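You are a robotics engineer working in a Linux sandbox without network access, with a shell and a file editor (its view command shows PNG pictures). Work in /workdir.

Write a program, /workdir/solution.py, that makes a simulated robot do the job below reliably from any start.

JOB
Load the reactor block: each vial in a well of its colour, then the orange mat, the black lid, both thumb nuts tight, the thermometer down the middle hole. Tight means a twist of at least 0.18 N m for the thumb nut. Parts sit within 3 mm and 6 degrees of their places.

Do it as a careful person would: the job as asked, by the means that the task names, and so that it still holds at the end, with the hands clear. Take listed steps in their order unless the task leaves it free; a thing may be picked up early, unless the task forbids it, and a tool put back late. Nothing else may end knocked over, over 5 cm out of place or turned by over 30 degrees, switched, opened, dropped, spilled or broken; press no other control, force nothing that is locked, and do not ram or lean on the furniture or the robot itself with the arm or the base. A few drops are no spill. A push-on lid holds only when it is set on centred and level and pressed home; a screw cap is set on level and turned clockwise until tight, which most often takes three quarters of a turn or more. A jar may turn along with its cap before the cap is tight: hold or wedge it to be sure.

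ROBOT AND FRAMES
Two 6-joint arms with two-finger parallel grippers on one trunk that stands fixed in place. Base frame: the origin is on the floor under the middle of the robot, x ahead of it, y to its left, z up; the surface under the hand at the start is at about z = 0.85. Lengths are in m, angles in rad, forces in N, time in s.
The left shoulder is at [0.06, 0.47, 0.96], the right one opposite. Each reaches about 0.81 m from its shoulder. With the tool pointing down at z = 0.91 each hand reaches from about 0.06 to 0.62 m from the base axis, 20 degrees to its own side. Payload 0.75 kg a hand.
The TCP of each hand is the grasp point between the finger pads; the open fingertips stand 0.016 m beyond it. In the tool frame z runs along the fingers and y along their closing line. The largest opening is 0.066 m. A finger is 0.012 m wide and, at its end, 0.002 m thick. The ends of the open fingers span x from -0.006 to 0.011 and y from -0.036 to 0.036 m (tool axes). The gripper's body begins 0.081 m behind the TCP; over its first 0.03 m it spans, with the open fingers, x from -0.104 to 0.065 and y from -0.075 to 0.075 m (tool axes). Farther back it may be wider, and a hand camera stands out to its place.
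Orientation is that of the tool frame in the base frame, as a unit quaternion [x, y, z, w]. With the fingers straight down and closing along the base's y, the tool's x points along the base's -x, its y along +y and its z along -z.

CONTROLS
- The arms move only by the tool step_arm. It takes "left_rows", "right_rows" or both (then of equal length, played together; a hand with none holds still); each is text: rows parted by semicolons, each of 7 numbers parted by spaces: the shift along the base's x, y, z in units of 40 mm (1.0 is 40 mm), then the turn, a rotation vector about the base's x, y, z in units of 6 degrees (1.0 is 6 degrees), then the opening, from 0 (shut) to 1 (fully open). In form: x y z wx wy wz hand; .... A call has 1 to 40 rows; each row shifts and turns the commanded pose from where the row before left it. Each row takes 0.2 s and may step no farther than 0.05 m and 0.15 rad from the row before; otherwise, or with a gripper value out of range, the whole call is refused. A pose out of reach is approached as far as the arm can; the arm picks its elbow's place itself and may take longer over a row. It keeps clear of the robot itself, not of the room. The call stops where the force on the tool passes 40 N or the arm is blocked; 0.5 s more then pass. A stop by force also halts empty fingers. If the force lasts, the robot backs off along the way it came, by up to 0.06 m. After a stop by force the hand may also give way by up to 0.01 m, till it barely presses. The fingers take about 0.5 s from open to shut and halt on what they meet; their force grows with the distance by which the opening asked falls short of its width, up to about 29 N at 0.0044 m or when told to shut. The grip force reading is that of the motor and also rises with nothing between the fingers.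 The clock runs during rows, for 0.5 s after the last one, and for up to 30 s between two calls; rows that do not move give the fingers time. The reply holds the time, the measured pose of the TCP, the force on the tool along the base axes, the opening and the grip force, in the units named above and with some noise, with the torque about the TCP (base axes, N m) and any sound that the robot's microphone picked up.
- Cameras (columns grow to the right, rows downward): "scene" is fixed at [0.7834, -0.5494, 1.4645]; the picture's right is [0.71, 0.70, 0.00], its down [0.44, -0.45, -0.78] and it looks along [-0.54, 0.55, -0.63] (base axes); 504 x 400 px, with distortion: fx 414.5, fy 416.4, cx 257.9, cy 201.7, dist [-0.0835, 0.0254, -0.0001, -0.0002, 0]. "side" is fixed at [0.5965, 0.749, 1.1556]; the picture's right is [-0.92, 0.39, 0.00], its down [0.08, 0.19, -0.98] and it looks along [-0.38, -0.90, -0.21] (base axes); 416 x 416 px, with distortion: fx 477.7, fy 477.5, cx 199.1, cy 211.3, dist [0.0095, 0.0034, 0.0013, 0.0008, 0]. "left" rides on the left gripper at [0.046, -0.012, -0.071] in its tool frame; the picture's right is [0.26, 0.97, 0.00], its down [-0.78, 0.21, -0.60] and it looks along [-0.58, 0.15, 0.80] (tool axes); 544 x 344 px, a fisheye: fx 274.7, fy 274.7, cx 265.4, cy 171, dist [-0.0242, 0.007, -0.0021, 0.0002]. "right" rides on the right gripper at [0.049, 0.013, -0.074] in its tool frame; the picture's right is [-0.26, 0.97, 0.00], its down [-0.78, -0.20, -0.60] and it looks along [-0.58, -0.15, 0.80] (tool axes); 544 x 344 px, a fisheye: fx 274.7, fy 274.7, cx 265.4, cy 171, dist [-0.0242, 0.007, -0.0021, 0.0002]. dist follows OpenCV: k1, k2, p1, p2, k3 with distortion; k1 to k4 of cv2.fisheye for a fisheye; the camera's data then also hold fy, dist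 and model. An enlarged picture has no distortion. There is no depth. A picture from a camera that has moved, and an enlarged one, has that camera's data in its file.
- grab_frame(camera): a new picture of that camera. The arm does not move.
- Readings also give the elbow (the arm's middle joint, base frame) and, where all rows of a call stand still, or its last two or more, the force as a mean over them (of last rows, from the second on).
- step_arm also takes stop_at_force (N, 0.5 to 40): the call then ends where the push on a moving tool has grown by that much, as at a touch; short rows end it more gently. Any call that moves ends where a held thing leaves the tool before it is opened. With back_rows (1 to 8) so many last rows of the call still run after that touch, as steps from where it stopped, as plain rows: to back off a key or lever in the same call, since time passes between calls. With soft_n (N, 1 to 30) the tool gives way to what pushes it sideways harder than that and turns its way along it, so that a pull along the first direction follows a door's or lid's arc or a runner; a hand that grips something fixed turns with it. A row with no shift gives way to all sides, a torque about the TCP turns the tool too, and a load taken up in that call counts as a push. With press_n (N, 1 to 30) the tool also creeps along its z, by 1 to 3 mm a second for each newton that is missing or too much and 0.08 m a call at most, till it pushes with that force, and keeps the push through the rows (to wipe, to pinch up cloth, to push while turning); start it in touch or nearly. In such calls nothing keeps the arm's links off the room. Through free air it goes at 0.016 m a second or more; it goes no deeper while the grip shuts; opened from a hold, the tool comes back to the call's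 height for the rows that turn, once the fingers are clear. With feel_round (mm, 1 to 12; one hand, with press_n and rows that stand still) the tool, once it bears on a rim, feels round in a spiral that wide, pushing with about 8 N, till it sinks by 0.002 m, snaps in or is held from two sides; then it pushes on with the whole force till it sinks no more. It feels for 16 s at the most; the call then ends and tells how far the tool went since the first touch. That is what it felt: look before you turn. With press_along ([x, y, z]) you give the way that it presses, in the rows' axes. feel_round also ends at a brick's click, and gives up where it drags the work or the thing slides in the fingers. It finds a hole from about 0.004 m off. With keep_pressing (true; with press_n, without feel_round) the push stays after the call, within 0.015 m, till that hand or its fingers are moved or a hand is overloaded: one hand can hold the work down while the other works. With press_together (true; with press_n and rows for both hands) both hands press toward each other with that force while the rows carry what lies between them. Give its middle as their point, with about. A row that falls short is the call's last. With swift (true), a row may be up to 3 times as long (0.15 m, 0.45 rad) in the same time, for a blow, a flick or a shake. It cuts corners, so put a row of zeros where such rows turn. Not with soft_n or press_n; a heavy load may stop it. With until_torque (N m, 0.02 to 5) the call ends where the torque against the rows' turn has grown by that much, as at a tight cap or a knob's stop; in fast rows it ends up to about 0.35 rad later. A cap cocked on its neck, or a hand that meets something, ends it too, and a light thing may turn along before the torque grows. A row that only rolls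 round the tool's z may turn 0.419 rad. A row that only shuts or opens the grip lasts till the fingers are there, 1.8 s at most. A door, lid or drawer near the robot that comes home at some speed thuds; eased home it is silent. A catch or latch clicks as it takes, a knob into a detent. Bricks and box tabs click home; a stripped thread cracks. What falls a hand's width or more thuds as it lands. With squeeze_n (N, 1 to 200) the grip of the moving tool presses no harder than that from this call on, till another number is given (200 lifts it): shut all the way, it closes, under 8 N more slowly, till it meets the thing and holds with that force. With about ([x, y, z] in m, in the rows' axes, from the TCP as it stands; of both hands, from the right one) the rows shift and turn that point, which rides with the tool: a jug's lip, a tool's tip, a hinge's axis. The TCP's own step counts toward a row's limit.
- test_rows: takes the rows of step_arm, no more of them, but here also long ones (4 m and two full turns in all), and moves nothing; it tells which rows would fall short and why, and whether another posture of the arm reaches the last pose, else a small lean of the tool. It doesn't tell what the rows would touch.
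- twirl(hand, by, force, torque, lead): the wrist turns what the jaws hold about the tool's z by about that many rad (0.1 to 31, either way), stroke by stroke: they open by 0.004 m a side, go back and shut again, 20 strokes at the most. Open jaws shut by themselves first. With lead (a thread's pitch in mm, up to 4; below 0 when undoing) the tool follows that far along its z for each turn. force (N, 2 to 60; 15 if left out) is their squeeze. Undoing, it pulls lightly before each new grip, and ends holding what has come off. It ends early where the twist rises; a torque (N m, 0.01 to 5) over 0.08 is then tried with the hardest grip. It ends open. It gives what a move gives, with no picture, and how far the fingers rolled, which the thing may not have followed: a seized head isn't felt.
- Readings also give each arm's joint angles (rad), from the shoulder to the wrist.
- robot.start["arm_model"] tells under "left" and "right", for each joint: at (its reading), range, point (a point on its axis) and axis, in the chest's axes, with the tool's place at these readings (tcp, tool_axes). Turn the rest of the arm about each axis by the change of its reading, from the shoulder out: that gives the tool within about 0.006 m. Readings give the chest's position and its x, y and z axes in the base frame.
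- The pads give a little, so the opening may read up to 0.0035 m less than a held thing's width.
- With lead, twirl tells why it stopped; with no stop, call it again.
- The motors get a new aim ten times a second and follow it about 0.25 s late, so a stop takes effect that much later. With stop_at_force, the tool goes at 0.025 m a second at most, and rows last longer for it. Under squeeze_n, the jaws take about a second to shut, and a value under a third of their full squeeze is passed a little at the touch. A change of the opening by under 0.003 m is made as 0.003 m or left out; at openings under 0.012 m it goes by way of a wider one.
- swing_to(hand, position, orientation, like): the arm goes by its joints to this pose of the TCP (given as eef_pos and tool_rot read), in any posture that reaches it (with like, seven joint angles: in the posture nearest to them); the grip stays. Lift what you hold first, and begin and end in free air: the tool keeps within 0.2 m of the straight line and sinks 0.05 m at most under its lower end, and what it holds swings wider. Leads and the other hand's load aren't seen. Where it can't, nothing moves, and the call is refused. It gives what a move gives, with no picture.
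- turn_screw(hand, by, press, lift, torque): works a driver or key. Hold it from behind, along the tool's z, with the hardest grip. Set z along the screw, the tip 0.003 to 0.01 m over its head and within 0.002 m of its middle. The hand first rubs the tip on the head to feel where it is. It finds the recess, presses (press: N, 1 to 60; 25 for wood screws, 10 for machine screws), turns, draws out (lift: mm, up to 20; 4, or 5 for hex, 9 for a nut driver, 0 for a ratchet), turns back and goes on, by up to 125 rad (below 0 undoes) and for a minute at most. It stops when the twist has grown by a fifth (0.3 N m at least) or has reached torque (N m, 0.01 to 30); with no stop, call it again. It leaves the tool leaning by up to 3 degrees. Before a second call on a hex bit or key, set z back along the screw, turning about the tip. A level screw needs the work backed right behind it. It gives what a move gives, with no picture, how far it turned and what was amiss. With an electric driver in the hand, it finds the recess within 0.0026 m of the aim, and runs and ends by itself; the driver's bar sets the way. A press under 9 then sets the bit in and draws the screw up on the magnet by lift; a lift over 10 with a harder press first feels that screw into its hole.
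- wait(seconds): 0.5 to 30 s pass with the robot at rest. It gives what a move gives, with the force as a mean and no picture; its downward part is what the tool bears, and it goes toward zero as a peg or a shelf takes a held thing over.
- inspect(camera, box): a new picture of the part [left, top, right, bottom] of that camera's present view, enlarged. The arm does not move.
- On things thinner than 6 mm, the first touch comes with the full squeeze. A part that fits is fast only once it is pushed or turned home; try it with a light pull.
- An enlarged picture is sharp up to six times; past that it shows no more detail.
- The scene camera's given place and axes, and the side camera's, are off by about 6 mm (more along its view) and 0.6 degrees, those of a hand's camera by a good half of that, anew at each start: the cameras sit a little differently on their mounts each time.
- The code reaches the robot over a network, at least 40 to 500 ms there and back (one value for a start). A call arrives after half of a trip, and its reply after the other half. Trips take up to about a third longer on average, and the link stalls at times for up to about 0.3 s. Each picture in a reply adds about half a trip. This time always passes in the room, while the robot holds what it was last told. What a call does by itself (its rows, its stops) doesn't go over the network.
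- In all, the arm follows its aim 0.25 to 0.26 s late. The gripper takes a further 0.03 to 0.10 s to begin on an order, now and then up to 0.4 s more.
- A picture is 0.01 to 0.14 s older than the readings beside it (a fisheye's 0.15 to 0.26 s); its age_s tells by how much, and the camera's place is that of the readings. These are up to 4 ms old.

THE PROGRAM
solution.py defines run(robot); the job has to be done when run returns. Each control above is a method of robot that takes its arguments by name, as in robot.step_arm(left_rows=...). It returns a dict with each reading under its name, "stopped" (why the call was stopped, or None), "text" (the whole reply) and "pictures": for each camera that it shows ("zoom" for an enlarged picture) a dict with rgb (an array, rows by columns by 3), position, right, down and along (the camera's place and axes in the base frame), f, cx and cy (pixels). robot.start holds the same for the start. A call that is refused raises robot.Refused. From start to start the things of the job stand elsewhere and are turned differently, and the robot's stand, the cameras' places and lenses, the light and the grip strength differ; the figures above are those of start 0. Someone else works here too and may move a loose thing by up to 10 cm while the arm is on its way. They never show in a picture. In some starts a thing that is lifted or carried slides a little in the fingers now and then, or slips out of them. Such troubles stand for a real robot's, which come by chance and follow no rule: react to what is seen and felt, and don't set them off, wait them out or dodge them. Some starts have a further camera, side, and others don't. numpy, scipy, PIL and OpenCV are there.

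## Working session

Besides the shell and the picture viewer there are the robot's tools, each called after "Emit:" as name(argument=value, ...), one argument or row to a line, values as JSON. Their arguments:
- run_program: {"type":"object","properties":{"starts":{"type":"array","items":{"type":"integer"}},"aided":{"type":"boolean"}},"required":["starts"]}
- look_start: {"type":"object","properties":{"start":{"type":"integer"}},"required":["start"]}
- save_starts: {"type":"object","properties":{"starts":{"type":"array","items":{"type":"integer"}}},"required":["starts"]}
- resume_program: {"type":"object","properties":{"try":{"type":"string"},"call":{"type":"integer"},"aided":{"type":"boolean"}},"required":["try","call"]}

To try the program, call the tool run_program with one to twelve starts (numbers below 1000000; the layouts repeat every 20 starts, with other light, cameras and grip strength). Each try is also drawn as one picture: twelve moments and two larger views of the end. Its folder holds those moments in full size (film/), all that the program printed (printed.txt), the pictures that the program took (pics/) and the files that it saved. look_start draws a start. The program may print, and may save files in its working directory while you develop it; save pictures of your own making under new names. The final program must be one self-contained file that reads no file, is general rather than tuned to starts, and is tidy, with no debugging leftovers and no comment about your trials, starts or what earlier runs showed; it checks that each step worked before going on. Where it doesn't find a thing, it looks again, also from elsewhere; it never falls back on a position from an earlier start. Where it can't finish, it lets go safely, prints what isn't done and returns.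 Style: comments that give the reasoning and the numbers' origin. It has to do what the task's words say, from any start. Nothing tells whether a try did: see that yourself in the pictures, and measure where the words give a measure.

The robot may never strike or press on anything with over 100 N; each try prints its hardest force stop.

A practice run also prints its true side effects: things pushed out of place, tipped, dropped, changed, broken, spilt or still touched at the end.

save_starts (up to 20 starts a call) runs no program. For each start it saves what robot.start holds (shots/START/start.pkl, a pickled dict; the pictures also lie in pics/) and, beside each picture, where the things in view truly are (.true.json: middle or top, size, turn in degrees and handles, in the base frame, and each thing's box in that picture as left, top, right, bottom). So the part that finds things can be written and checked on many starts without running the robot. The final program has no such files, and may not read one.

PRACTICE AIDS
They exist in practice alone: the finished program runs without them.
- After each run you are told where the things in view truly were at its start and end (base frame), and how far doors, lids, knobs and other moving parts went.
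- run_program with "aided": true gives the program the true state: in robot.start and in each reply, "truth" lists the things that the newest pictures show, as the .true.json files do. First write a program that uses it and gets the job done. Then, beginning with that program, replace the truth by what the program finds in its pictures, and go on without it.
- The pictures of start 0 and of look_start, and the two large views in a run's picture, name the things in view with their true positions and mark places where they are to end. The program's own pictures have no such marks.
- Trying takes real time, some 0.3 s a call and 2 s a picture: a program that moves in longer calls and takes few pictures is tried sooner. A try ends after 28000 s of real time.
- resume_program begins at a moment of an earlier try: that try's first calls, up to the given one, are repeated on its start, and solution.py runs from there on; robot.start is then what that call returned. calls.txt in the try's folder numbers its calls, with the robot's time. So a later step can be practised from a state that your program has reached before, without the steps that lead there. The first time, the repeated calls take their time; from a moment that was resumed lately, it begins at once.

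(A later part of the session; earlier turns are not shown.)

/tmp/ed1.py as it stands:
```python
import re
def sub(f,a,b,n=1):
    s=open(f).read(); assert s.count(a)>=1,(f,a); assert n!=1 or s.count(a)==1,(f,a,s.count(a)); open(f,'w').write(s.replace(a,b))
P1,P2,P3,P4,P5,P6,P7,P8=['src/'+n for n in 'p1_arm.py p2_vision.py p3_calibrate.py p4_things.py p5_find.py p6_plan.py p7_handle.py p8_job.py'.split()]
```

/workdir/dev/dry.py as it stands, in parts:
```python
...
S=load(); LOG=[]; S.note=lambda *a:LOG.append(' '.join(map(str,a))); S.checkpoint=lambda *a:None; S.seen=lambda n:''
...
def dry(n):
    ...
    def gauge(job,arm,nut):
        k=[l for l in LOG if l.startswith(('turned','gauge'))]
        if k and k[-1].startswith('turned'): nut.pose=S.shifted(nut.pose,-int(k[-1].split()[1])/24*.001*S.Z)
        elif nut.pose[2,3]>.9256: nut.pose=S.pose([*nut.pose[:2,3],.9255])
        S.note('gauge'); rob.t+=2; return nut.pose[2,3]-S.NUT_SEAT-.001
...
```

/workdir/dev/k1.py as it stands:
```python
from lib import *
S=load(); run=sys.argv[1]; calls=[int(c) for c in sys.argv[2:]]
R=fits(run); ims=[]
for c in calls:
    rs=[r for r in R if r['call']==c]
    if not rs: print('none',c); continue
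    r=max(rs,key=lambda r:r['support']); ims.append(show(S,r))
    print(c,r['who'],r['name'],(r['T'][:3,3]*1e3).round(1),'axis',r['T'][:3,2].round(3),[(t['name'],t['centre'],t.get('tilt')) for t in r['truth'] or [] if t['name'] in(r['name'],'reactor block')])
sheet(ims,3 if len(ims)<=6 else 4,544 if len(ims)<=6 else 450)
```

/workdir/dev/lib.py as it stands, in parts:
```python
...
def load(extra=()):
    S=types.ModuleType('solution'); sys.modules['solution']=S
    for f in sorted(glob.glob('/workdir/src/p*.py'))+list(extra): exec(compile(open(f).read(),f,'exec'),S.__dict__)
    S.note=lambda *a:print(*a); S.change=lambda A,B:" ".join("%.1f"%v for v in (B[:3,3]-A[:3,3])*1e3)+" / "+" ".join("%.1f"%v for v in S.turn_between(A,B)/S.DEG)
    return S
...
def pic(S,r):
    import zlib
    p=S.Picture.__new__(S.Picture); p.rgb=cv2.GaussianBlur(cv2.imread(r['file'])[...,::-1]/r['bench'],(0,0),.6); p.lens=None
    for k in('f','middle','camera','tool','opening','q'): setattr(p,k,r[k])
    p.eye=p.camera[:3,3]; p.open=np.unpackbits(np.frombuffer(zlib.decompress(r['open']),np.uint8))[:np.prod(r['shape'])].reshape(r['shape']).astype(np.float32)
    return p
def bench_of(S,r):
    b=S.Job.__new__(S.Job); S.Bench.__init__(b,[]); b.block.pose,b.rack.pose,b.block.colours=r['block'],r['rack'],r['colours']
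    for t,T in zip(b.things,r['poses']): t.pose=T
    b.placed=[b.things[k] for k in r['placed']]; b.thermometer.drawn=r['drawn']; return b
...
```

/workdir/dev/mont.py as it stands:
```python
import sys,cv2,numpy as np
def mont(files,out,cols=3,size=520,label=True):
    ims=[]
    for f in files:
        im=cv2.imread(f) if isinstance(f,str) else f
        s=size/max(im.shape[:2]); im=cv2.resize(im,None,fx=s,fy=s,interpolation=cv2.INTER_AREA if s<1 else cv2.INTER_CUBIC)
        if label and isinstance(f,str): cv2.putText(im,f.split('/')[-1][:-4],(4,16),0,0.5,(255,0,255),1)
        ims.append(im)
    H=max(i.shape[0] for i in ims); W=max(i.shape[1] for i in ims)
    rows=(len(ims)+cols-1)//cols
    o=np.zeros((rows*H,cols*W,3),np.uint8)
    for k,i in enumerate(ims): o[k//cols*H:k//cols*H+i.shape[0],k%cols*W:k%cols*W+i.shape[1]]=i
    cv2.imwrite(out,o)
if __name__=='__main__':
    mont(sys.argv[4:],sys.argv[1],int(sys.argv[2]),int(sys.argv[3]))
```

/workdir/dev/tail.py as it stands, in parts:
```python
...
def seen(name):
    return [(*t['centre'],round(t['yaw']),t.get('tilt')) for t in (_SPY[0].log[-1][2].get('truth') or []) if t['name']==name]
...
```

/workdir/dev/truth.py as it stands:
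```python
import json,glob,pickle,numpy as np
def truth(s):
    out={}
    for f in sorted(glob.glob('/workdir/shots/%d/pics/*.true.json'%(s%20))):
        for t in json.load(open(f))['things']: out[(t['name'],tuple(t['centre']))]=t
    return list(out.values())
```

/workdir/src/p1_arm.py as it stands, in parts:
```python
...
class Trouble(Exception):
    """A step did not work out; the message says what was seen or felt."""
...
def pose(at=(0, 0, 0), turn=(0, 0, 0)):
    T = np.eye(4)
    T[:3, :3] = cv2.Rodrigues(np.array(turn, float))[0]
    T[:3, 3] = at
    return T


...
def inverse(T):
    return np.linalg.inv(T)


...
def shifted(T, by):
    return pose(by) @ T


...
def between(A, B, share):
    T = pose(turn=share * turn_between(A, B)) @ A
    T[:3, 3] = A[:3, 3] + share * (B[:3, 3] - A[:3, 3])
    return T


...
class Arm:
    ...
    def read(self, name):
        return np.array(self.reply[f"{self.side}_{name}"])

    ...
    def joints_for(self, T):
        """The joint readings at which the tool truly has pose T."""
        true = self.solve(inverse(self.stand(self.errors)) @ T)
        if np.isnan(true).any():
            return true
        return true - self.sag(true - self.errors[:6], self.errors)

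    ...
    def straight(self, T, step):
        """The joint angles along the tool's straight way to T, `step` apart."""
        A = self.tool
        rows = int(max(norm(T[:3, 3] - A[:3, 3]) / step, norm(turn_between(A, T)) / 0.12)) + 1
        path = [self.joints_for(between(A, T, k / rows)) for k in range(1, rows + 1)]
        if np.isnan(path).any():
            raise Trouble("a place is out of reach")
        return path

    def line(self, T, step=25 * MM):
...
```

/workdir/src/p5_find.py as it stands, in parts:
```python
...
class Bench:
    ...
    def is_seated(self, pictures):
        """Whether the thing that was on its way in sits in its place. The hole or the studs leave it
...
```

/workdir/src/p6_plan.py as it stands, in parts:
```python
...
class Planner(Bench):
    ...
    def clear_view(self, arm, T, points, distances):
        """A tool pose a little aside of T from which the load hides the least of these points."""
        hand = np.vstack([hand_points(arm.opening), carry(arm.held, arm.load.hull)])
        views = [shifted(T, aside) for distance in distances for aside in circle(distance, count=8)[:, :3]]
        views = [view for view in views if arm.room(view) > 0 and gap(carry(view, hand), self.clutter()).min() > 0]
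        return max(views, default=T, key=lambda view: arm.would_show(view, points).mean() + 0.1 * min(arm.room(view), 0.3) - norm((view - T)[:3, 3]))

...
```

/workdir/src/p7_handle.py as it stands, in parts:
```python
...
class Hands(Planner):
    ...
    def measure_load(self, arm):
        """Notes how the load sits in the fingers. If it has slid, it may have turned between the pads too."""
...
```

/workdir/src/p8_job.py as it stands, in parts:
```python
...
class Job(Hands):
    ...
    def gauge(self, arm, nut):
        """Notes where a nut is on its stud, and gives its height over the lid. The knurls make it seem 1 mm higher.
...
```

```bash
cd /workdir && sed -i 's/for aside in circle(distance, count=8)/for aside in circle(distance, count=12)/' src/p6_plan.py && time (seq 0 19 | OMP_NUM_THREADS=1 timeout 560 xargs -P2 -n5 python3 dev/dry.py | sort -n | cut -c1-330)
```

```text
                ~~~~~~~~~~~~~^^^^^^^^^
           ~~~^^^^^^^^^^^^^^^^^^^^^^^^^^^^^^^^^^^^^^^^^^^^^^^^^^^^^^^^^^^^^^^^^^^^^^^^
    rows = int(max(norm(T[:3, 3] - A[:3, 3]) / step, norm(turn_between(A, T)) / 0.12)) + 1
    self.follow(self.straight(T, step))
  File "/workdir/src/p1_arm.py", line 257, in straight
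 {('joint', 'stroke right 22 0.0'): (array([ 0.56,  0.55,  1.07, -0.  ,  1.52, -3.07]), 'close_on', 'take_aim', 'line')} shown ['0.84', '0.62', '1.0', '1.0'] nut  10.1 1.5 4.6 lean [30, 30]
0 t 1546 grips 20 max lean 45 strokes 13 {'stroke right 23 ', 'stroke right 22 '}  {('joint', 'stroke right 22 0.0'): (array([ 0.53,  0.17,  1.73, -0.  ,  1.24, -3.14]), 'persist', 'load_nuts', 'run_down'), ('joint', 'stroke right 23 0.0'): (array([ 0.86,  0.5 ,  1.22,  0.  ,  1.42, -3.07]), 'persist', 'load_nuts', 'run_down')} 
ValueError: cannot convert float NaN to integer
1 t 1638 grips 22 max lean 30 strokes 14 {'stroke left 22 0', 'stroke right 23 ', 'stroke right 22 '}  {('joint', 'stroke left 22 0.0'): (array([-0.94,  0.79,  0.64, -0.  ,  1.71,  3.13]), 'close_on', 'take_aim', 'line'), ('joint', 'stroke right 22 0.0'): (array([ 0.76,  0.37,  1.43, -0.  ,  1.34,  3.12]), 'persist', 'load_nuts'
2 t 1540 grips 20 max lean 40 strokes 14 {'stroke right 22 '}  {('joint', 'stroke right 22 0.0'): (array([ 0.94,  0.63,  0.93, -0.  ,  1.57, -3.09]), 'close_on', 'take_aim', 'line')} shown ['0.77', '0.59', '1.0', '1.0', '1.0'] left  13.9 2.6 7.3 lean [40, 40]
3 t 1649 grips 23 max lean 45 strokes 14 {'stroke right 22 '}  {('joint', 'stroke right 22 0.0'): (array([ 0.58,  0.13,  1.78, -0.  ,  1.23, -3.08]), 'persist', 'load_nuts', 'run_down')} shown ['0.73', '0.58', '1.0', '1.0', '1.0'] right  14.9 4.4 6.5 lean [45, 45]
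4 t 1662 grips 23 max lean 50 strokes 14 {'stroke right 22 '}  {('joint', 'stroke right 22 0.0'): (array([ 0.73,  0.64,  0.99, -0.  ,  1.51,  3.09]), 'persist', 'load_nuts', 'run_down')} shown ['0.76', '0.59', '1.0', '1.0', '1.0'] right  18.4 6.4 8.0 lean [50, 50]
5 t 1669 grips 23 max lean 50 strokes 13 {'stroke right 23 ', 'stroke right 22 '}  {('joint', 'stroke right 22 0.0'): (array([ 0.47,  0.18,  1.72, -0.  ,  1.24,  3.09]), 'persist', 'load_nuts', 'run_down'), ('joint', 'stroke right 23 0.0'): (array([ 0.8 ,  0.53,  1.09, -0.  ,  1.51, -3.1 ]), 'close_on', 'take_aim', 'line')} show
6 t 1448 grips 19 max lean 25 strokes 13 {'stroke right 23 ', 'stroke left 22 0', 'stroke right 22 '}  {('joint', 'stroke right 23 0.0'): (array([ 0.84,  0.4 ,  1.39, -0.  ,  1.35, -3.09]), 'persist', 'load_nuts', 'run_down')} shown ['0.83', '0.59', '1.0', '1.0', '1.0'] left  7.3 0.6 2.6 lean [20, 20]
7 t 1681 grips 23 max lean 50 strokes 19 {'stroke right 12 ', 'stroke right 22 '}  {('joint', 'stroke right 22 0.0'): (array([ 0.57,  0.27,  1.58, -0.  ,  1.28, -3.09]), 'persist', 'load_nuts', 'run_down')} shown ['0.88', '0.67', '1.0', '1.0', '1.0'] left  19.5 4.0 11.5 lean [50, 50]
8 t 1592 grips 21 max lean 45 strokes 14 {'stroke right 22 '}  {('joint', 'stroke right 22 0.0'): (array([ 0.59,  0.16,  1.75, -0.  ,  1.24, -3.07]), 'persist', 'load_nuts', 'run_down')} shown ['0.78', '0.59', '1.0', '1.0', '1.0'] right  14.9 4.4 6.5 lean [45, 45]
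9 t 1708 grips 24 max lean 50 strokes 13 {'stroke right 23 ', 'stroke right 22 '}  {('joint', 'stroke right 22 0.0'): (array([0.49, 0.31, 1.53, 0.  , 1.3 , 3.11]), 'persist', 'load_nuts', 'run_down'), ('joint', 'stroke right 23 0.0'): (array([ 0.79,  0.71,  0.87,  0.  ,  1.57, -3.14]), 'persist', 'load_nuts', 'run_down')} shown 
10 t 1440 grips 19 max lean 40 strokes 13 {'stroke right 22 ', 'stroke right 23 '}  {('joint', 'stroke right 22 0.0'): (array([ 0.44,  0.18,  1.72, -0.  ,  1.24,  3.06]), 'persist', 'load_nuts', 'run_down'), ('joint', 'stroke right 23 0.0'): (array([ 0.76,  0.54,  1.16, -0.  ,  1.44,  3.12]), 'persist', 'load_nuts', 'run_down')}
11 t 1526 grips 20 max lean 35 strokes 13 {'stroke right 23 ', 'stroke right 22 '}  {('joint', 'stroke right 22 0.0'): (array([ 0.77,  0.4 ,  1.38, -0.  ,  1.35,  3.13]), 'persist', 'load_nuts', 'run_down')} shown ['0.79', '0.63', '1.0', '1.0', '1.0'] right  10.9 3.0 3.9 lean [35, 35]
12 t 1592 grips 21 max lean 50 strokes 13 {'stroke right 22 ', 'stroke right 23 '}  {('joint', 'stroke right 23 0.0'): (array([ 0.74,  0.46,  1.29, -0.  ,  1.39,  3.1 ]), 'persist', 'load_nuts', 'run_down')} shown ['0.9', '0.55', '1.0', '1.0', '1.0'] right  18.4 6.4 8.0 lean [50, 50]
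13 t 1526 grips 20 max lean 50 strokes 13 {'stroke right 23 ', 'stroke left 22 0'}  {('joint', 'stroke right 23 0.0'): (array([ 0.77,  0.39,  1.41, -0.  ,  1.34,  3.13]), 'persist', 'load_nuts', 'run_down'), ('joint', 'stroke left 22 0.0'): (array([-0.93,  0.78,  0.66, -0.  ,  1.7 , -3.11]), 'close_on', 'take_aim', 'line')} show
14 t 1569 grips 21 max lean 40 strokes 14 {'stroke right 22 ', 'stroke right 23 '}  {('joint', 'stroke right 22 0.0'): (array([ 0.75,  0.55,  1.07, -0.  ,  1.52, -3.09]), 'close_on', 'take_aim', 'line')} shown ['0.59', '0.59', '1.0', '1.0', '1.0'] right  13.7 4.6 5.1 lean [40, 40]
15 t 1725 grips 22 max lean 45 strokes 12 {'stroke right 22 ', 'stroke right 23 '}  {('joint', 'stroke right 23 0.0'): (array([ 0.61,  0.26,  1.6 ,  0.  ,  1.28, -3.05]), 'persist', 'load_nuts', 'run_down')} shown ['0.85', '0.57', '1.0', '1.0', '1.0'] left  15.7 3.2 8.5 lean [45, 45]
16 t 1596 grips 21 max lean 50 strokes 14 {'stroke right 22 '}  {('joint', 'stroke right 22 0.0'): (array([0.48, 0.19, 1.7 , 0.  , 1.25, 3.1 ]), 'persist', 'load_nuts', 'run_down')} shown ['0.92', '0.63', '1.0', '1.0', '1.0'] right  18.5 6.5 8.0 lean [50, 50]
17 t 1453 grips 20 max lean 50 strokes 12 {'stroke right 23 ', 'stroke left 23 0'}  {('clutter', 'route thumb nut left to [ 0.'): (2, array([0.49, 0.1 , 0.88]), 'close_on', 'take_aim', 'line'), ('joint', 'stroke right 23 0.0'): (array([0.77, 0.66, 0.95, 0.  , 1.53, 3.13]), 'persist', 'load_nuts', 'run_down'), ('joint', 'stroke l
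18 t 1295 grips 21 max lean 40 strokes 7 {'stroke right 22 ', 'stroke right 7 2'} EXC rkdir/src/p1_arm.py", line 264, in line
19 t 1596 grips 22 max lean 50 strokes 13 {'stroke right 22 ', 'stroke right 23 '}   shown ['0.8', '0.67', '1.0', '1.0', '1.0'] left  14.5 2.6 7.9 lean [40, 40]
real	6m30.661s
user	12m18.941s
sys	0m0.302s
```

```bash
cd /workdir && cat > /tmp/e.py <<'EOF'
exec(open('/tmp/ed1.py').read())
sub(P1,'''        if np.isnan(true).any():
            return true
''','''        if np.isnan(true).any():
            raise Trouble("a place is out of reach")
''')
sub(P1,'''        path = [self.joints_for(between(A, T, k / rows)) for k in range(1, rows + 1)]
        if np.isnan(path).any():
            raise Trouble("a place is out of reach")
        return path
''','''        return [self.joints_for(between(A, T, k / rows)) for k in range(1, rows + 1)]
''')
sub('dev/dry.py',"nut.pose=S.pose([*nut.pose[:2,3],.9255])","nut.pose=S.shifted(nut.pose,(.9255-nut.pose[2,3])*S.Z)")
EOF
python3 /tmp/e.py; cat dev/h4p.sh; sed -n 1,60p dev/h4.py; (echo 18 17 7 0 | OMP_NUM_THREADS=1 xargs -P2 -n2 python3 dev/dry.py | cut -c1-420)
```

```text
#!/bin/sh
# runs a script over all cached surveys on two CPUs
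cd /workdir; ls dev/cache | sed 's/.pkl//' | OMP_NUM_THREADS=1 xargs -P2 -n2 python3 "$@"
from lib import *
S=load(); LOG=[]; S.note=lambda *a:LOG.append(' '.join(map(str,a)))
def compare(job,start):
    out=[]; T=true_poses(S,job,start); worst=0
    for nm,c,yaw,tilt,size in T:
        mine=[t for t in job.things if t.name==nm and t.pose is not None]
        if nm in('reactor block',): continue
        d=[S.carry(t.pose,[0,0,size[2]/2])-c for t in mine]
        if not d: out.append('MISSING '+nm); continue
        k=np.argmin(S.norm(np.array(d))); t=mine[k]; tl=np.degrees(np.arccos(np.clip(t.pose[2,2],-1,1)))
        if S.norm(d[k])>.007 or abs(tl-tilt)>10: out.append('BAD %s %s tilt %d/%d'%(nm,(d[k]*1e3).round(),tl,tilt))
        else: worst=max(worst,S.norm(d[k]))
    return out,round(worst*1e3,1)
if __name__=='__main__':
  for run in sys.argv[1:]:
    job,W=survey(S,run); LOG.clear(); t=time.time()
    Zs=[]
    if run<'011':
        arms,P,C=calibrated(S,run); Zs=[p for p in P if p.lens is None]
        for p in Zs: p.arm.errors=job.arms[p.arm.side=='left'].errors; p.locate()
    def close_ups(thing,middle):
        V=[p for p in Zs if S.norm(p.project(middle[None])[0]-np.array(p.open.shape[::-1])/2)<140][:2]
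        others=[S.body(v) for v in job.vials if v.pose is not None and v is not thing]
        LOG.append('ZOOM' if V else 'nozoom')
        return [p.without(*(o for o in others if p.hides(o,middle))) for p in V] or S.nearest_views(W,S.pose(middle))
    job.close_ups=close_ups
    job.take_stock(W)
    print(run,*compare(job,int(run.split('start')[1])),round(time.time()-t)); print('    '+' | '.join(l.replace('fits ','').replace(' vial','') for l in LOG).replace('np.float64',''))
7 t 1684 grips 23 max lean 50 strokes 19 {'stroke right 22 ', 'stroke right 12 '}   shown ['0.88', '0.67', '1.0', '1.0', '1.0'] left  19.5 4.0 11.5 lean [50, 50]
0 t 1542 grips 20 max lean 45 strokes 13 {'stroke right 23 ', 'stroke right 22 '}   shown ['0.85', '0.63', '1.0', '1.0', '1.0'] right  14.9 4.4 6.5 lean [45, 45]
18 t 1675 grips 22 max lean 50 strokes 29 {'stroke right 22 ', 'stroke right 7 2'}   shown ['0.84', '0.62', '1.0', '1.0', '1.0'] left  19.3 4.0 11.3 lean [50, 50]
17 t 1446 grips 20 max lean 50 strokes 12 {'stroke left 23 0', 'stroke right 23 '}  {('clutter', 'route thumb nut left to [ 0.'): (2, array([0.49, 0.1 , 0.88]), 'close_on', 'take_aim', 'line')} shown ['0.79', '0.55', '1.0', '1.0', '1.0'] left  8.4 1.0 3.4 lean [25, 25]
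```

```bash
cd /workdir && sed -i 's/^    job.take_stock(W)$/    B0=job.block.pose; job.take_stock(W); LOG.insert(0,"BLOCK "+S.change(B0,job.block.pose))/' dev/h4.py && time dev/h4p.sh dev/h4.py > /tmp/h4.out 2>&1; grep -v '^    ' /tmp/h4.out | cut -c1-150; grep '^    ' /tmp/h4.out | cut -d'|' -f1-5 | cut -c1-230
```

```text
010_start25 [] 3.5 20
010_start26 [] 2.8 20
010_start20 [] 3.0 23
010_start24 [] 3.1 20
010_start37 ['BAD yellow vial [-102. -209.    2.] tilt 1/0'] 3.1 23
010_start38 [] 2.8 19
010_start33 ['BAD green vial [  22. -216.    2.] tilt 2/0'] 3.7 25
010_start34 ['BAD yellow vial [ 35. 135.   3.] tilt 0/0'] 3.2 23
010_start39 [] 4.0 22
011_start57 ['BAD yellow vial [-102. -209.    2.] tilt 1/0', 'BAD thumb nut [ 0.  1. -4.] tilt 0/180'] 3.1 18
018_start40 [] 2.6 21
018_start46 [] 3.9 22
018_start58 [] 3.9 21
018_start63 [] 3.1 19
    BLOCK 0.1 -0.0 -0.1 / 0.0 0.0 0.1 | find block 0.98 0.1 -0.0 -0.1 / -0.0 0.0 0.1 | plate orange mat 0.91 3.7 -0.2 -0.1 / 0.2 0.6 0.2 | plate black lid 0.91 -1.7 -1.7 -0.4 / 0.5 -0.1 -1.9 | thermometer 0.75 1.2 0.1 0.8 / 0.1 -1
    BLOCK 0.1 0.0 0.0 / 0.0 0.0 0.1 | find block 0.92 0.1 0.0 0.0 / 0.1 0.0 0.1 | plate orange mat 0.97 2.3 -0.7 -0.2 / 0.1 0.1 1.5 | plate black lid 0.95 -1.6 -1.2 -0.3 / 0.3 -1.3 0.5 | thermometer 0.83 1.3 0.3 1.0 / 0.5 -1.1 -0.
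    BLOCK 0.1 -0.0 -0.0 / 0.0 0.0 0.1 | find block 0.98 0.1 -0.0 -0.0 / 0.0 -0.0 0.1 | plate orange mat 0.95 4.3 1.9 -0.4 / 0.1 0.1 -0.7 | plate black lid 0.94 0.8 -2.2 -0.4 / 1.0 -3.1 0.4 | thermometer 0.86 1.6 0.3 0.9 / 0.5 -1.1
    BLOCK 0.1 0.0 -0.1 / 0.0 0.0 0.1 | find block 0.99 0.1 0.0 -0.1 / 0.0 -0.0 0.1 | plate orange mat 0.92 1.0 2.4 -0.4 / 0.0 0.5 -0.1 | plate black lid 0.96 -1.0 -6.2 -0.5 / 0.4 0.3 0.2 | thermometer 0.84 2.2 -0.2 1.2 / -0.1 -2.0
    BLOCK 0.0 -0.0 0.1 / 0.0 0.0 0.1 | find block 0.99 0.0 -0.0 0.1 / 0.0 -0.0 0.1 | plate orange mat 0.96 2.2 0.1 -0.1 / 0.0 0.4 0.4 | plate black lid 0.95 1.2 -2.1 -1.3 / 0.5 -0.4 -0.6 | thermometer 0.9 1.4 -0.0 1.4 / 0.0 -1.6 -
    BLOCK 0.1 -0.0 -0.0 / 0.0 0.0 0.0 | find block 0.99 0.1 -0.0 -0.0 / 0.0 -0.0 0.0 | plate orange mat 0.97 5.1 1.2 -0.6 / 0.2 0.6 -0.7 | plate black lid 0.99 0.6 -5.0 -0.2 / 0.2 1.7 2.2 | thermometer 0.87 1.0 -0.4 1.1 / 0.0 -0.9
    BLOCK 0.0 -0.0 -0.0 / 0.0 0.0 0.1 | find block 0.98 0.0 -0.0 -0.0 / 0.1 0.0 0.1 | plate orange mat 0.93 4.6 2.8 -0.1 / 0.0 1.0 0.2 | plate black lid 0.95 -1.9 -3.5 -0.4 / 0.5 0.2 -0.7 | thermometer 0.84 1.2 -0.2 1.1 / 0.2 -0.9
    BLOCK 0.1 0.0 -0.0 / 0.0 0.0 0.1 | find block 0.97 0.1 0.0 -0.0 / 0.1 -0.0 0.1 | plate orange mat 0.95 0.8 -2.7 -0.4 / 0.3 1.0 1.6 | plate black lid 0.93 2.8 -4.4 -0.5 / 0.6 2.4 1.6 | thermometer 0.87 1.9 -0.1 1.3 / 0.1 -1.5 -
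    BLOCK 0.0 -0.0 -0.0 / 0.0 0.0 0.0 | find block 0.99 0.0 -0.0 -0.0 / 0.0 0.0 0.0 | plate orange mat 0.96 3.4 0.4 -0.4 / 0.2 -0.0 1.3 | plate black lid 0.89 0.2 -2.2 -0.4 / 0.5 0.5 0.9 | thermometer 0.83 2.1 0.0 0.6 / 0.2 -1.4 0
    BLOCK 0.0 -0.0 0.1 / 0.0 0.0 -0.0 | find block 0.94 0.0 -0.0 0.1 / 0.0 -0.0 -0.0 | plate orange mat 0.97 1.7 -0.2 0.1 / 0.1 0.5 0.5 | plate black lid 0.94 0.6 -2.7 -1.4 / 0.4 -0.7 -0.6 | thermometer 0.85 2.3 -0.1 1.3 / 0.0 -2.
    BLOCK 0.1 0.0 -0.1 / 0.0 0.0 0.1 | find block 0.99 0.1 0.0 -0.1 / 0.0 -0.0 0.1 | plate orange mat 0.96 1.1 -2.0 -0.0 / 0.0 0.5 3.2 | plate black lid 0.96 -2.1 -2.6 -0.3 / 1.1 -3.0 0.4 | thermometer 0.87 1.3 -0.2 1.0 / 0.0 -1.1
    BLOCK 0.1 0.0 -0.0 / 0.0 0.0 0.1 | find block 0.97 0.1 0.0 -0.0 / 0.0 0.0 0.1 | plate orange mat 0.96 1.9 -1.2 -0.7 / -0.1 0.7 1.3 | plate black lid 0.93 -2.6 -1.7 -0.7 / 0.3 0.7 0.4 | thermometer 0.83 0.9 0.0 1.3 / 0.2 -1.0 0
    BLOCK 0.1 0.0 -0.0 / 0.0 0.0 0.1 | find block 0.99 0.1 0.0 -0.0 / 0.0 -0.1 0.1 | plate orange mat 0.97 5.0 1.3 -1.3 / 0.1 -0.3 -0.6 | plate black lid 0.94 1.0 -2.5 -1.3 / 0.6 0.6 2.2 | thermometer 0.89 1.6 -0.3 1.1 / 0.0 -1.3 
    BLOCK 0.1 -0.0 -0.1 / 0.0 0.0 0.1 | find block 0.95 0.1 -0.0 -0.1 / 0.0 0.0 0.1 | plate orange mat 0.95 1.9 0.2 -0.4 / 0.0 1.1 1.1 | plate black lid 0.95 1.7 -7.3 -0.5 / 0.3 1.1 1.1 | thermometer 0.87 1.0 -0.1 0.8 / 0.1 -0.8 -
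real	2m56.507s
user	4m59.995s
sys	0m7.725s
```

```bash
cd /workdir && grep -A1 "010_start37\|010_start33\|010_start34" /tmp/h4.out | cut -d'|' -f6- | cut -c1-900; sed 's#/workdir/src/p#/workdir/src_023/p#' dev/lib.py > /tmp/lib.py; sed 's/^from lib import/import sys; sys.path.insert(0,"\/tmp"); from lib import/' dev/h4.py > /tmp/h4old.py; echo 010_start37 010_start33 010_start34 011_start57 | OMP_NUM_THREADS=1 xargs -P2 -n2 python3 /tmp/h4old.py | grep -v '^    '
```

```text
010_start37 ['BAD yellow vial [-102. -209.    2.] tilt 1/0'] 3.1 23
 red [(0.83, 1), (0.83, 1)] | yellow [(0.92, 1), (0.58, 0)] | nozoom | close yellow 0.56 0 [ 0.6  -0.4   0.86] | green [(0.66, 1), (0.6, 1)] | blue [(0.89, 1), (0.84, 1), (0.77, 1)] | purple [(0.9, 1), (0.9, 1)] | thumb nut [(0.91, 1), (0.63, 1), (0.55, 0), (0.47, 0)] | ZOOM | close thumb nut 0.83 1 [0.35 0.14 0.88] | ZOOM | close thumb nut 0.74 -1 [0.48 0.09 0.86]
--
010_start33 ['BAD green vial [  22. -216.    2.] tilt 2/0'] 3.7 25
 red [(0.93, 1), (0.9, 1)] | yellow [(0.91, 1), (0.72, 1), (0.61, 0), (0.49, 0)] | green [(0.69, 1), (0.5, 1)] | nozoom | close green 0.51 1 [0.39 0.28 0.88] | blue [(0.84, 1), (0.75, 1), (0.52, 0)] | purple [(0.77, 1), (0.75, 1)] | thumb nut [(0.91, 1), (0.73, 0), (0.6, 1), (0.55, 0)] | ZOOM | close thumb nut 0.91 1 [0.45 0.14 0.88] | ZOOM | close thumb nut 0.87 0 [0.29 0.08 0.86]
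010_start34 ['BAD yellow vial [ 35. 135.   3.] tilt 0/0'] 3.2 23
 red [(0.89, 1), (0.84, 1)] | yellow [(0.93, 1), (0.47, 0)] | green [(0.79, 1), (0.73, 1)] | blue [(0.88, 1), (0.88, 1)] | purple [(0.84, 1), (0.82, 1)] | thumb nut [(0.88, 1), (0.83, 1), (0.54, 0), (0.53, 0)] | ZOOM | close thumb nut 0.88 1 [ 0.32 -0.06  0.86] | ZOOM | close thumb nut 0.99 1 [0.34 0.01 0.88]
010_start34 ['BAD yellow vial [ 35. 135.   3.] tilt 0/0'] 3.2 20
011_start57 ['BAD yellow vial [-102. -209.    2.] tilt 1/0', 'BAD thumb nut [ 0.  1. -4.] tilt 0/180'] 3.1 17
010_start37 ['BAD yellow vial [-103. -209.    2.] tilt 1/0'] 3.0 18
010_start33 ['BAD green vial [  22. -216.    2.] tilt 2/0'] 3.7 20
```

```bash
cd /workdir && cat > dev/m9.py <<'EOF'
from lib import *
S=load(); LOG=[]; S.note=lambda *a:LOG.append(a); S.checkpoint=lambda *a:None; S.seen=lambda n:''
R=[r for f in sorted(glob.glob('dev/cache2/023*')) for r in pickle.load(open(f,'rb'))]
MM=.001; from collections import defaultdict
st=defaultdict(list); seen=set()
for r in R:
    if r['file'] in seen or r['who'] not in sys.argv[1:]: continue
    seen.add(r['file']); b=bench_of(S,r); p=pic(S,r); t=b.things[r['thing']] if r['thing'] is not None else None; tag=r['file'].split('/')[-3][-3:],r['call']
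    arm=types.SimpleNamespace(look=lambda pts:p,load=t,held=S.inverse(p.tool)@r['guess'],tool=p.tool,grips=lambda t:True)
    if r['who']=='confirm' or r['who']=='gauge' and t not in b.placed:
        seat=r['guess'] if r['who']=='confirm' else S.pose([*r['guess'][:2,3],S.STUD_TOP-7*MM+b.block.pose[2,3]-S.BLOCK_TOP])
        b.bound=t,S.inverse(b.block.pose)@seat; LOG.clear(); ok=b.is_seated([p]); st['seat '+t.name.split()[-1]].append([LOG[-1][3],float(LOG[-1][4].split()[2])])
        if not ok or len(LOG)>1: print(tag,ok,LOG)
    elif r['who']=='gauge':
        t.pose=r['guess']
        try: b.gauge(arm,t); st['gauge'].append([LOG[-1][1],LOG[-1][3]-r['T'][2,3]*1e3,r['support']])
        except S.Trouble as e: print(tag,e,LOG[-1],r['support'])
    elif r['who']=='measure_load':
        try: b.measure_load(arm); st['load '+t.name.split()[-1]].append([LOG[-1][2],LOG[-1][2]>LOG[-1][-1]+.01])
        except S.Trouble as e: print(tag,e,LOG[-1])
        if LOG[-1][2]>LOG[-1][-1]+.01: print(tag,*LOG[-1])
for k,v in st.items(): print(k,len(v),np.percentile(np.array(v,float),[0,5,50,95,100],axis=0).T.round(2).tolist())
EOF
export OMP_NUM_THREADS=1; (python3 dev/m9.py confirm gauge > /tmp/o1 2>&1 & python3 dev/m9.py measure_load > /tmp/o2 2>&1; wait); cut -c1-260 /tmp/o1 /tmp/o2 | sed 's/np.float64//g'
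```

```text
('302', 1351) False [('confirm', 'thermometer', 0, (0.73), '0.5 0.2 9.2 / -0.2 0.3 0.0'), ('confirm', 'thermometer', 6, (0.56), '0.8 -0.1 9.3 / -0.3 0.2 0.0'), ('confirm', 'thermometer', 12, (0.56), '0.3 0.3 9.1 / -0.2 0.4 0.0'), 
('309', 882) False [('confirm', 'thumb nut', 0, (0.62), '-0.8 0.8 -4.2 / 0.1 0.1 0.0'), ('confirm', 'thumb nut', 6, (0.61), '-0.9 0.8 -4.2 / 0.1 0.2 0.0'), ('confirm', 'thumb nut', 12, (0.61), '-0.9 0.8 -4.1 / 0.1 0.2 0.0'), ('con
('318', 935) False [('confirm', 'thumb nut', 0, (0.49), '-0.5 0.3 -1.5 / 0.3 0.3 -0.0'), ('confirm', 'thumb nut', 6, (0.25), '1.4 -1.0 7.1 / 0.1 -1.0 0.0'), ('confirm', 'thumb nut', 12, (0.29), '-3.2 1.9 12.7 / -1.2 0.2 -0.0'), ('
('318', 1194) the thumb nut isn't on its stud ('gauge', (0.15), '7.3 6.2 7.3 / 0.1 0.2 -0.0', (928.1), '') 0.136986301369863
('318', 1290) the thumb nut isn't on its stud ('gauge', (0.19), '9.5 5.4 6.1 / 0.0 0.4 -0.0', (927.3), '') 0.136986301369863
('318', 1384) the thumb nut isn't on its stud ('gauge', (0.16), '7.0 6.7 7.1 / 0.1 0.0 -0.0', (929.1), '') 0.16666666666666666
seat vial 120 [[0.62, 0.91, 1.0, 1.0, 1.0], [-1.6, -0.6, 0.5, 1.3, 2.2]]
seat mat 12 [[0.8, 0.81, 0.82, 0.86, 0.87], [-1.1, -0.94, -0.55, 0.42, 0.7]]
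seat lid 12 [[0.74, 0.75, 0.8, 0.84, 0.85], [-1.9, -1.79, -0.9, 0.54, 1.2]]
seat nut 24 [[0.21, 0.35, 0.76, 0.89, 0.91], [-2.6, -2.57, -1.7, 17.29, 28.9]]
gauge 256 [[0.58, 0.65, 0.74, 0.83, 0.91], [-1.18, -0.47, -0.08, 0.18, 0.92], [0.4, 0.62, 0.74, 0.84, 0.89]]
seat thermometer 5 [[0.58, 0.64, 0.95, 0.97, 0.97], [-2.1, -1.96, -1.2, 7.28, 9.2]]
('301', 721) load black lid 0.78 0.3 0.1 -0.2 / -0.8 -8.2 -0.1 pad [-0.   0.1  4.9] 0.56
('301', 767) load thumb nut 0.88 -0.2 -0.1 0.3 / 1.3 -1.5 -0.4 pad [ 0.3  0.5 10.8] 0.62
('302', 719) load black lid 0.87 -8.1 1.0 3.3 / -6.0 -0.0 -0.0 pad [-15.    0.    7.6] 0.63
('302', 751) load black lid 0.65 -3.9 1.0 2.0 / -7.9 0.1 -0.3 pad [-9.6  0.2  7.1] 0.53
('302', 1127) load thermometer 0.82 -0.1 0.3 0.2 / -0.2 0.0 -0.2 pad [-0.   0.4 61.8] 0.69
('304', 833) load thumb nut 0.78 1.8 0.3 -0.9 / 0.2 3.3 0.0 pad [-0.   0.2  7.7] 0.6
('305', 804) load thumb nut 0.81 0.7 0.1 -1.5 / 1.5 1.1 1.3 pad [-2.9  2.7  8.3] 0.65
('307', 431) the purple vial has shifted in the fingers ('load', 'purple vial', (0.38), '-2.4 0.3 -1.0 / -0.2 -3.9 -0.2', 'pad', array([ 0.7,  0.5, 37.5]), (0.38))
('307', 1191) load black lid 0.69 0.4 -0.5 0.9 / -0.7 -9.0 -0.2 pad [0.8 0.1 5.6] 0.52
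('309', 206) load yellow vial 0.89 -0.5 -0.2 1.3 / 0.6 0.4 0.2 pad [-0.2 -0.2 37.3] 0.53
('309', 749) load thumb nut 0.78 -0.8 0.0 0.3 / -0.4 -4.0 -0.0 pad [0.1 0.2 7.6] 0.65
('309', 870) load thumb nut 0.74 -1.3 -0.1 0.9 / -0.3 -3.8 -0.4 pad [-0.9  0.6 10.9] 0.59
('312', 958) load thumb nut 0.98 0.0 0.3 -0.9 / -0.6 -2.3 -0.1 pad [-1.4 -0.4  3.4] 0.58
('313', 839) load thumb nut 0.71 4.7 0.5 7.7 / 0.0 -9.8 -0.1 pad [-1.5 -0.7  9. ] 0.44
('313', 866) load thumb nut 0.75 0.1 0.3 -1.3 / -0.1 -1.6 -0.0 pad [-2.4  0.2 11.3] 0.62
('316', 1016) load thumb nut 0.66 0.4 0.1 -0.5 / -1.0 1.3 -0.1 pad [0.2 0.8 5.6] 0.44
('316', 1394) load thermometer 0.87 3.6 -0.7 5.0 / 0.3 4.9 0.4 pad [-0.8 -1.  65.7] 0.32
('317', 346) load green vial 0.77 7.5 -3.0 0.9 / 0.7 1.4 0.3 pad [ 2.2 -6.4 33.3] 0.46
('317', 419) the green vial has shifted in the fingers ('load', 'green vial', (0.31), '7.2 -1.1 -2.6 / 2.4 6.3 0.1', 'pad', array([  8.8, -19. ,  24.7]), (0.31))
('317', 582) the red vial has shifted in the fingers ('load', 'red vial', (0.16), '4.1 -2.6 1.4 / 5.7 2.8 2.0', 'pad', array([-2.9,  5.7, 36.1]), (0.16))
('317', 593) the red vial has shifted in the fingers ('load', 'red vial', (0.43), '5.0 2.4 -1.9 / -7.2 2.3 -1.7', 'pad', array([-8.5,  9.5, 29.8]), (0.43))
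('317', 635) the red vial has shifted in the fingers ('load', 'red vial', (0.28), '3.4 -0.0 1.1 / -1.4 3.3 -0.5', 'pad', array([-11.4,  11.6,  32.9]), (0.28))
('317', 1297) the purple vial has shifted in the fingers ('load', 'purple vial', 0.0, '0.0 0.0 0.0 / 0.0 0.0 0.0', 'pad', array([ 2.1,  7.3, 38.1]), 0.0)
('317', 1309) the purple vial has shifted in the fingers ('load', 'purple vial', 0.0, '-0.0 -0.0 0.0 / 0.0 0.0 0.0', 'pad', array([ 2.2, 13.2, 37.9]), 0.0)
('317', 1323) the purple vial has shifted in the fingers ('load', 'purple vial', 0.0, '0.8 0.2 0.3 / -0.4 2.8 -0.4', 'pad', array([-1.2, 14.7, 38.1]), 0.0)
('317', 1335) the purple vial has shifted in the fingers ('load', 'purple vial', 0.0, '-0.2 1.1 -0.1 / -3.9 1.8 -2.1', 'pad', array([-2.8, 15.8, 37.4]), 0.0)
('317', 2538) load thumb nut 0.88 0.7 0.1 -0.5 / 0.6 1.1 0.1 pad [-0.2 -0.   8.2] 0.47
('318', 802) load thumb nut 0.68 0.3 1.1 -1.4 / -0.1 0.4 -0.0 pad [-1.3 -0.6  7.2] 0.52
('318', 807) load thumb nut 0.81 -0.2 0.2 -0.3 / -0.6 -2.1 -0.1 pad [-1.3 -0.4  6.9] 0.48
load vial 397 [[0.45, 0.86, 1.0, 1.0, 1.0], [0.0, 0.0, 0.0, 0.0, 1.0]]
load mat 31 [[0.62, 0.7, 0.86, 0.9, 0.93], [0.0, 0.0, 0.0, 0.0, 0.0]]
load lid 36 [[0.65, 0.66, 0.84, 0.89, 0.9], [0.0, 0.0, 0.0, 1.0, 1.0]]
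load nut 98 [[0.5, 0.62, 0.74, 0.88, 0.98], [0.0, 0.0, 0.0, 1.0, 1.0]]
load thermometer 45 [[0.62, 0.67, 0.84, 1.0, 1.0], [0.0, 0.0, 0.0, 0.0, 1.0]]
```

```bash
cd /workdir && python3 dev/k1.py 023_start302 1351 1108 1114; awk '$1>=1325 && $1<=1352' runs/023_start302/notes.txt | cut -c1-130; python3 - <<'EOF'
import sys; sys.path.insert(0,'/workdir/dev')
from lib import *
for f in sorted(glob.glob('/workdir/dev/cache2/023*')):
    R=pickle.load(open(f,'rb')); print(f[-7:-4],[round((r['block'][2,3]-.8843)*1e3,1) for r in R[::len(R)//12]],round((R[-1]['block'][2,3]-.8843)*1e3,1),np.degrees(np.arccos(min(1,R[-1]['block'][2,2]))).round(1))
EOF
```

```text
1351 confirm thermometer [ 359.3 -134.5  870.8] axis [0.02 0.01 1.  ] [('reactor block', [0.367, -0.138, 0.891], 0), ('thermometer', [0.367, -0.138, 0.896], 0)]
none 1108
1114 check thermometer [459.8 150.5 874.3] axis [-0.01  0.01  1.  ] [('reactor block', [0.367, -0.138, 0.891], 0), ('thermometer', [0.469, 0.147, 0.904], 0)]
1330 2334 load thermometer 0.98 1.8 0.6 3.7 / -0.4 2.7 -0.4 pad [-0.3  1.2 64.8]
1333 2336 mark 1.0 -1.7 -1.7 0.1 / 0.0 0.0 -0.0
1334 2338   aim 0 [[1.4, 1.1]] 14.4 q3 0.48
1335 2340   aim 1 [[-0.4, -0.7]] 8.4 q3 0.5
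1336 2342   aim 2 [[-0.4, -0.1]] 4.7 q3 0.51
1337 2344 rim 0 -3.5 -0.8 0.6 -3.5 / 0.9 0.1 -0.1
1339 2347   nudge 7.7 -2.5
1339 2347   slide 36 -2.5 -0.3 -0.2 -2.4 / 0.2 0.2 -0.3
1340 2349   slide 27 -1.7 -0.7 0.6 -1.6 / 0.3 0.0 0.2
1341 2351   slide 18 -3.2 -0.3 0.2 -3.2 / 0.0 0.2 -0.3
1343 2354   nudge 6.6 5.4
1344 2355   nudge 5.4 -1.1
1344 2355   slide 9 -1.1 -0.1 -0.6 -1.1 / -0.0 0.0 0.3
1346 2358   nudge 2.5 2.5
1347 2359   slide 0 2.5 -0.0 -0.4 9.0 / -0.1 0.1 -0.3
1351 2364 confirm thermometer 0.56 0.3 0.1 9.0 / -0.3 0.4 0.0
1351 2364 TROUBLE the thermometer doesn't sit in its place
301 [np.float64(0.0), np.float64(0.3), np.float64(0.7), np.float64(0.9), np.float64(0.5), np.float64(0.5), np.float64(0.2), np.float64(1.3), np.float64(1.1), np.float64(1.2), np.float64(0.9), np.float64(0.9), np.float64(1.4)] 1.6 2.4
302 [np.float64(0.0), np.float64(0.6), np.float64(0.7), np.float64(0.8), np.float64(1.0), np.float64(0.6), np.float64(0.5), np.float64(-0.8), np.float64(-0.8), np.float64(-0.8), np.float64(-0.8), np.float64(-0.8)] -1.2 1.0
304 [np.float64(0.0), np.float64(1.0), np.float64(0.9), np.float64(0.8), np.float64(0.6), np.float64(0.5), np.float64(0.6), np.float64(0.7), np.float64(0.6), np.float64(0.3), np.float64(0.3), np.float64(0.2), np.float64(0.2)] -2.0 0.8
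305 [np.float64(0.0), np.float64(-0.1), np.float64(0.8), np.float64(0.6), np.float64(0.6), np.float64(0.7), np.float64(0.6), np.float64(0.5), np.float64(0.6), np.float64(0.6), np.float64(0.5), np.float64(0.5), np.float64(0.5)] 0.5 0.1
307 [np.float64(0.0), np.float64(0.0), np.float64(0.4), np.float64(0.7), np.float64(0.5), np.float64(0.8), np.float64(0.6), np.float64(0.6), np.float64(0.1), np.float64(0.6), np.float64(0.6), np.float64(0.7), np.float64(0.7)] 0.7 0.8
309 [np.float64(0.0), np.float64(0.3), np.float64(0.3), np.float64(0.7), np.float64(0.4), np.float64(0.0), np.float64(0.2), np.float64(0.5), np.float64(0.9), np.float64(0.8), np.float64(0.8), np.float64(0.7), np.float64(0.7)] -0.2 0.3
312 [np.float64(0.0), np.float64(0.9), np.float64(0.6), np.float64(0.8), np.float64(1.0), np.float64(0.5), np.float64(0.5), np.float64(-0.4), np.float64(-0.4), np.float64(-0.6), np.float64(-0.6), np.float64(-0.6), np.float64(-2.2)] -2.0 0.7
313 [np.float64(0.0), np.float64(0.1), np.float64(0.5), np.float64(-0.0), np.float64(0.5), np.float64(0.2), np.float64(0.1), np.float64(0.8), np.float64(0.8), np.float64(0.8), np.float64(0.6), np.float64(0.6)] 0.8 0.3
316 [np.float64(0.0), np.float64(0.6), np.float64(0.6), np.float64(0.9), np.float64(0.6), np.float64(0.7), np.float64(0.4), np.float64(1.2), np.float64(0.7), np.float64(0.7), np.float64(0.7), np.float64(0.6), np.float64(-0.3)] -0.3 1.3
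317 [np.float64(0.1), np.float64(0.1), np.float64(-0.1), np.float64(-0.0), np.float64(0.6), np.float64(0.4), np.float64(-0.1), np.float64(0.6), np.float64(0.7), np.float64(0.1), np.float64(1.4), np.float64(1.4), np.float64(1.3)] 1.9 0.5
318 [np.float64(0.0), np.float64(-0.1), np.float64(0.5), np.float64(0.3), np.float64(0.5), np.float64(0.3), np.float64(0.2), np.float64(0.4), np.float64(0.3), np.float64(0.4), np.float64(0.4), np.float64(0.2), np.float64(0.2)] 0.6 1.0
319 [np.float64(-0.1), np.float64(0.5), np.float64(0.4), np.float64(0.4), np.float64(0.7), np.float64(0.3), np.float64(0.4), np.float64(0.5), np.float64(-0.2), np.float64(-0.4), np.float64(-0.3), np.float64(-0.3), np.float64(-0.3)] -0.1 0.4
```

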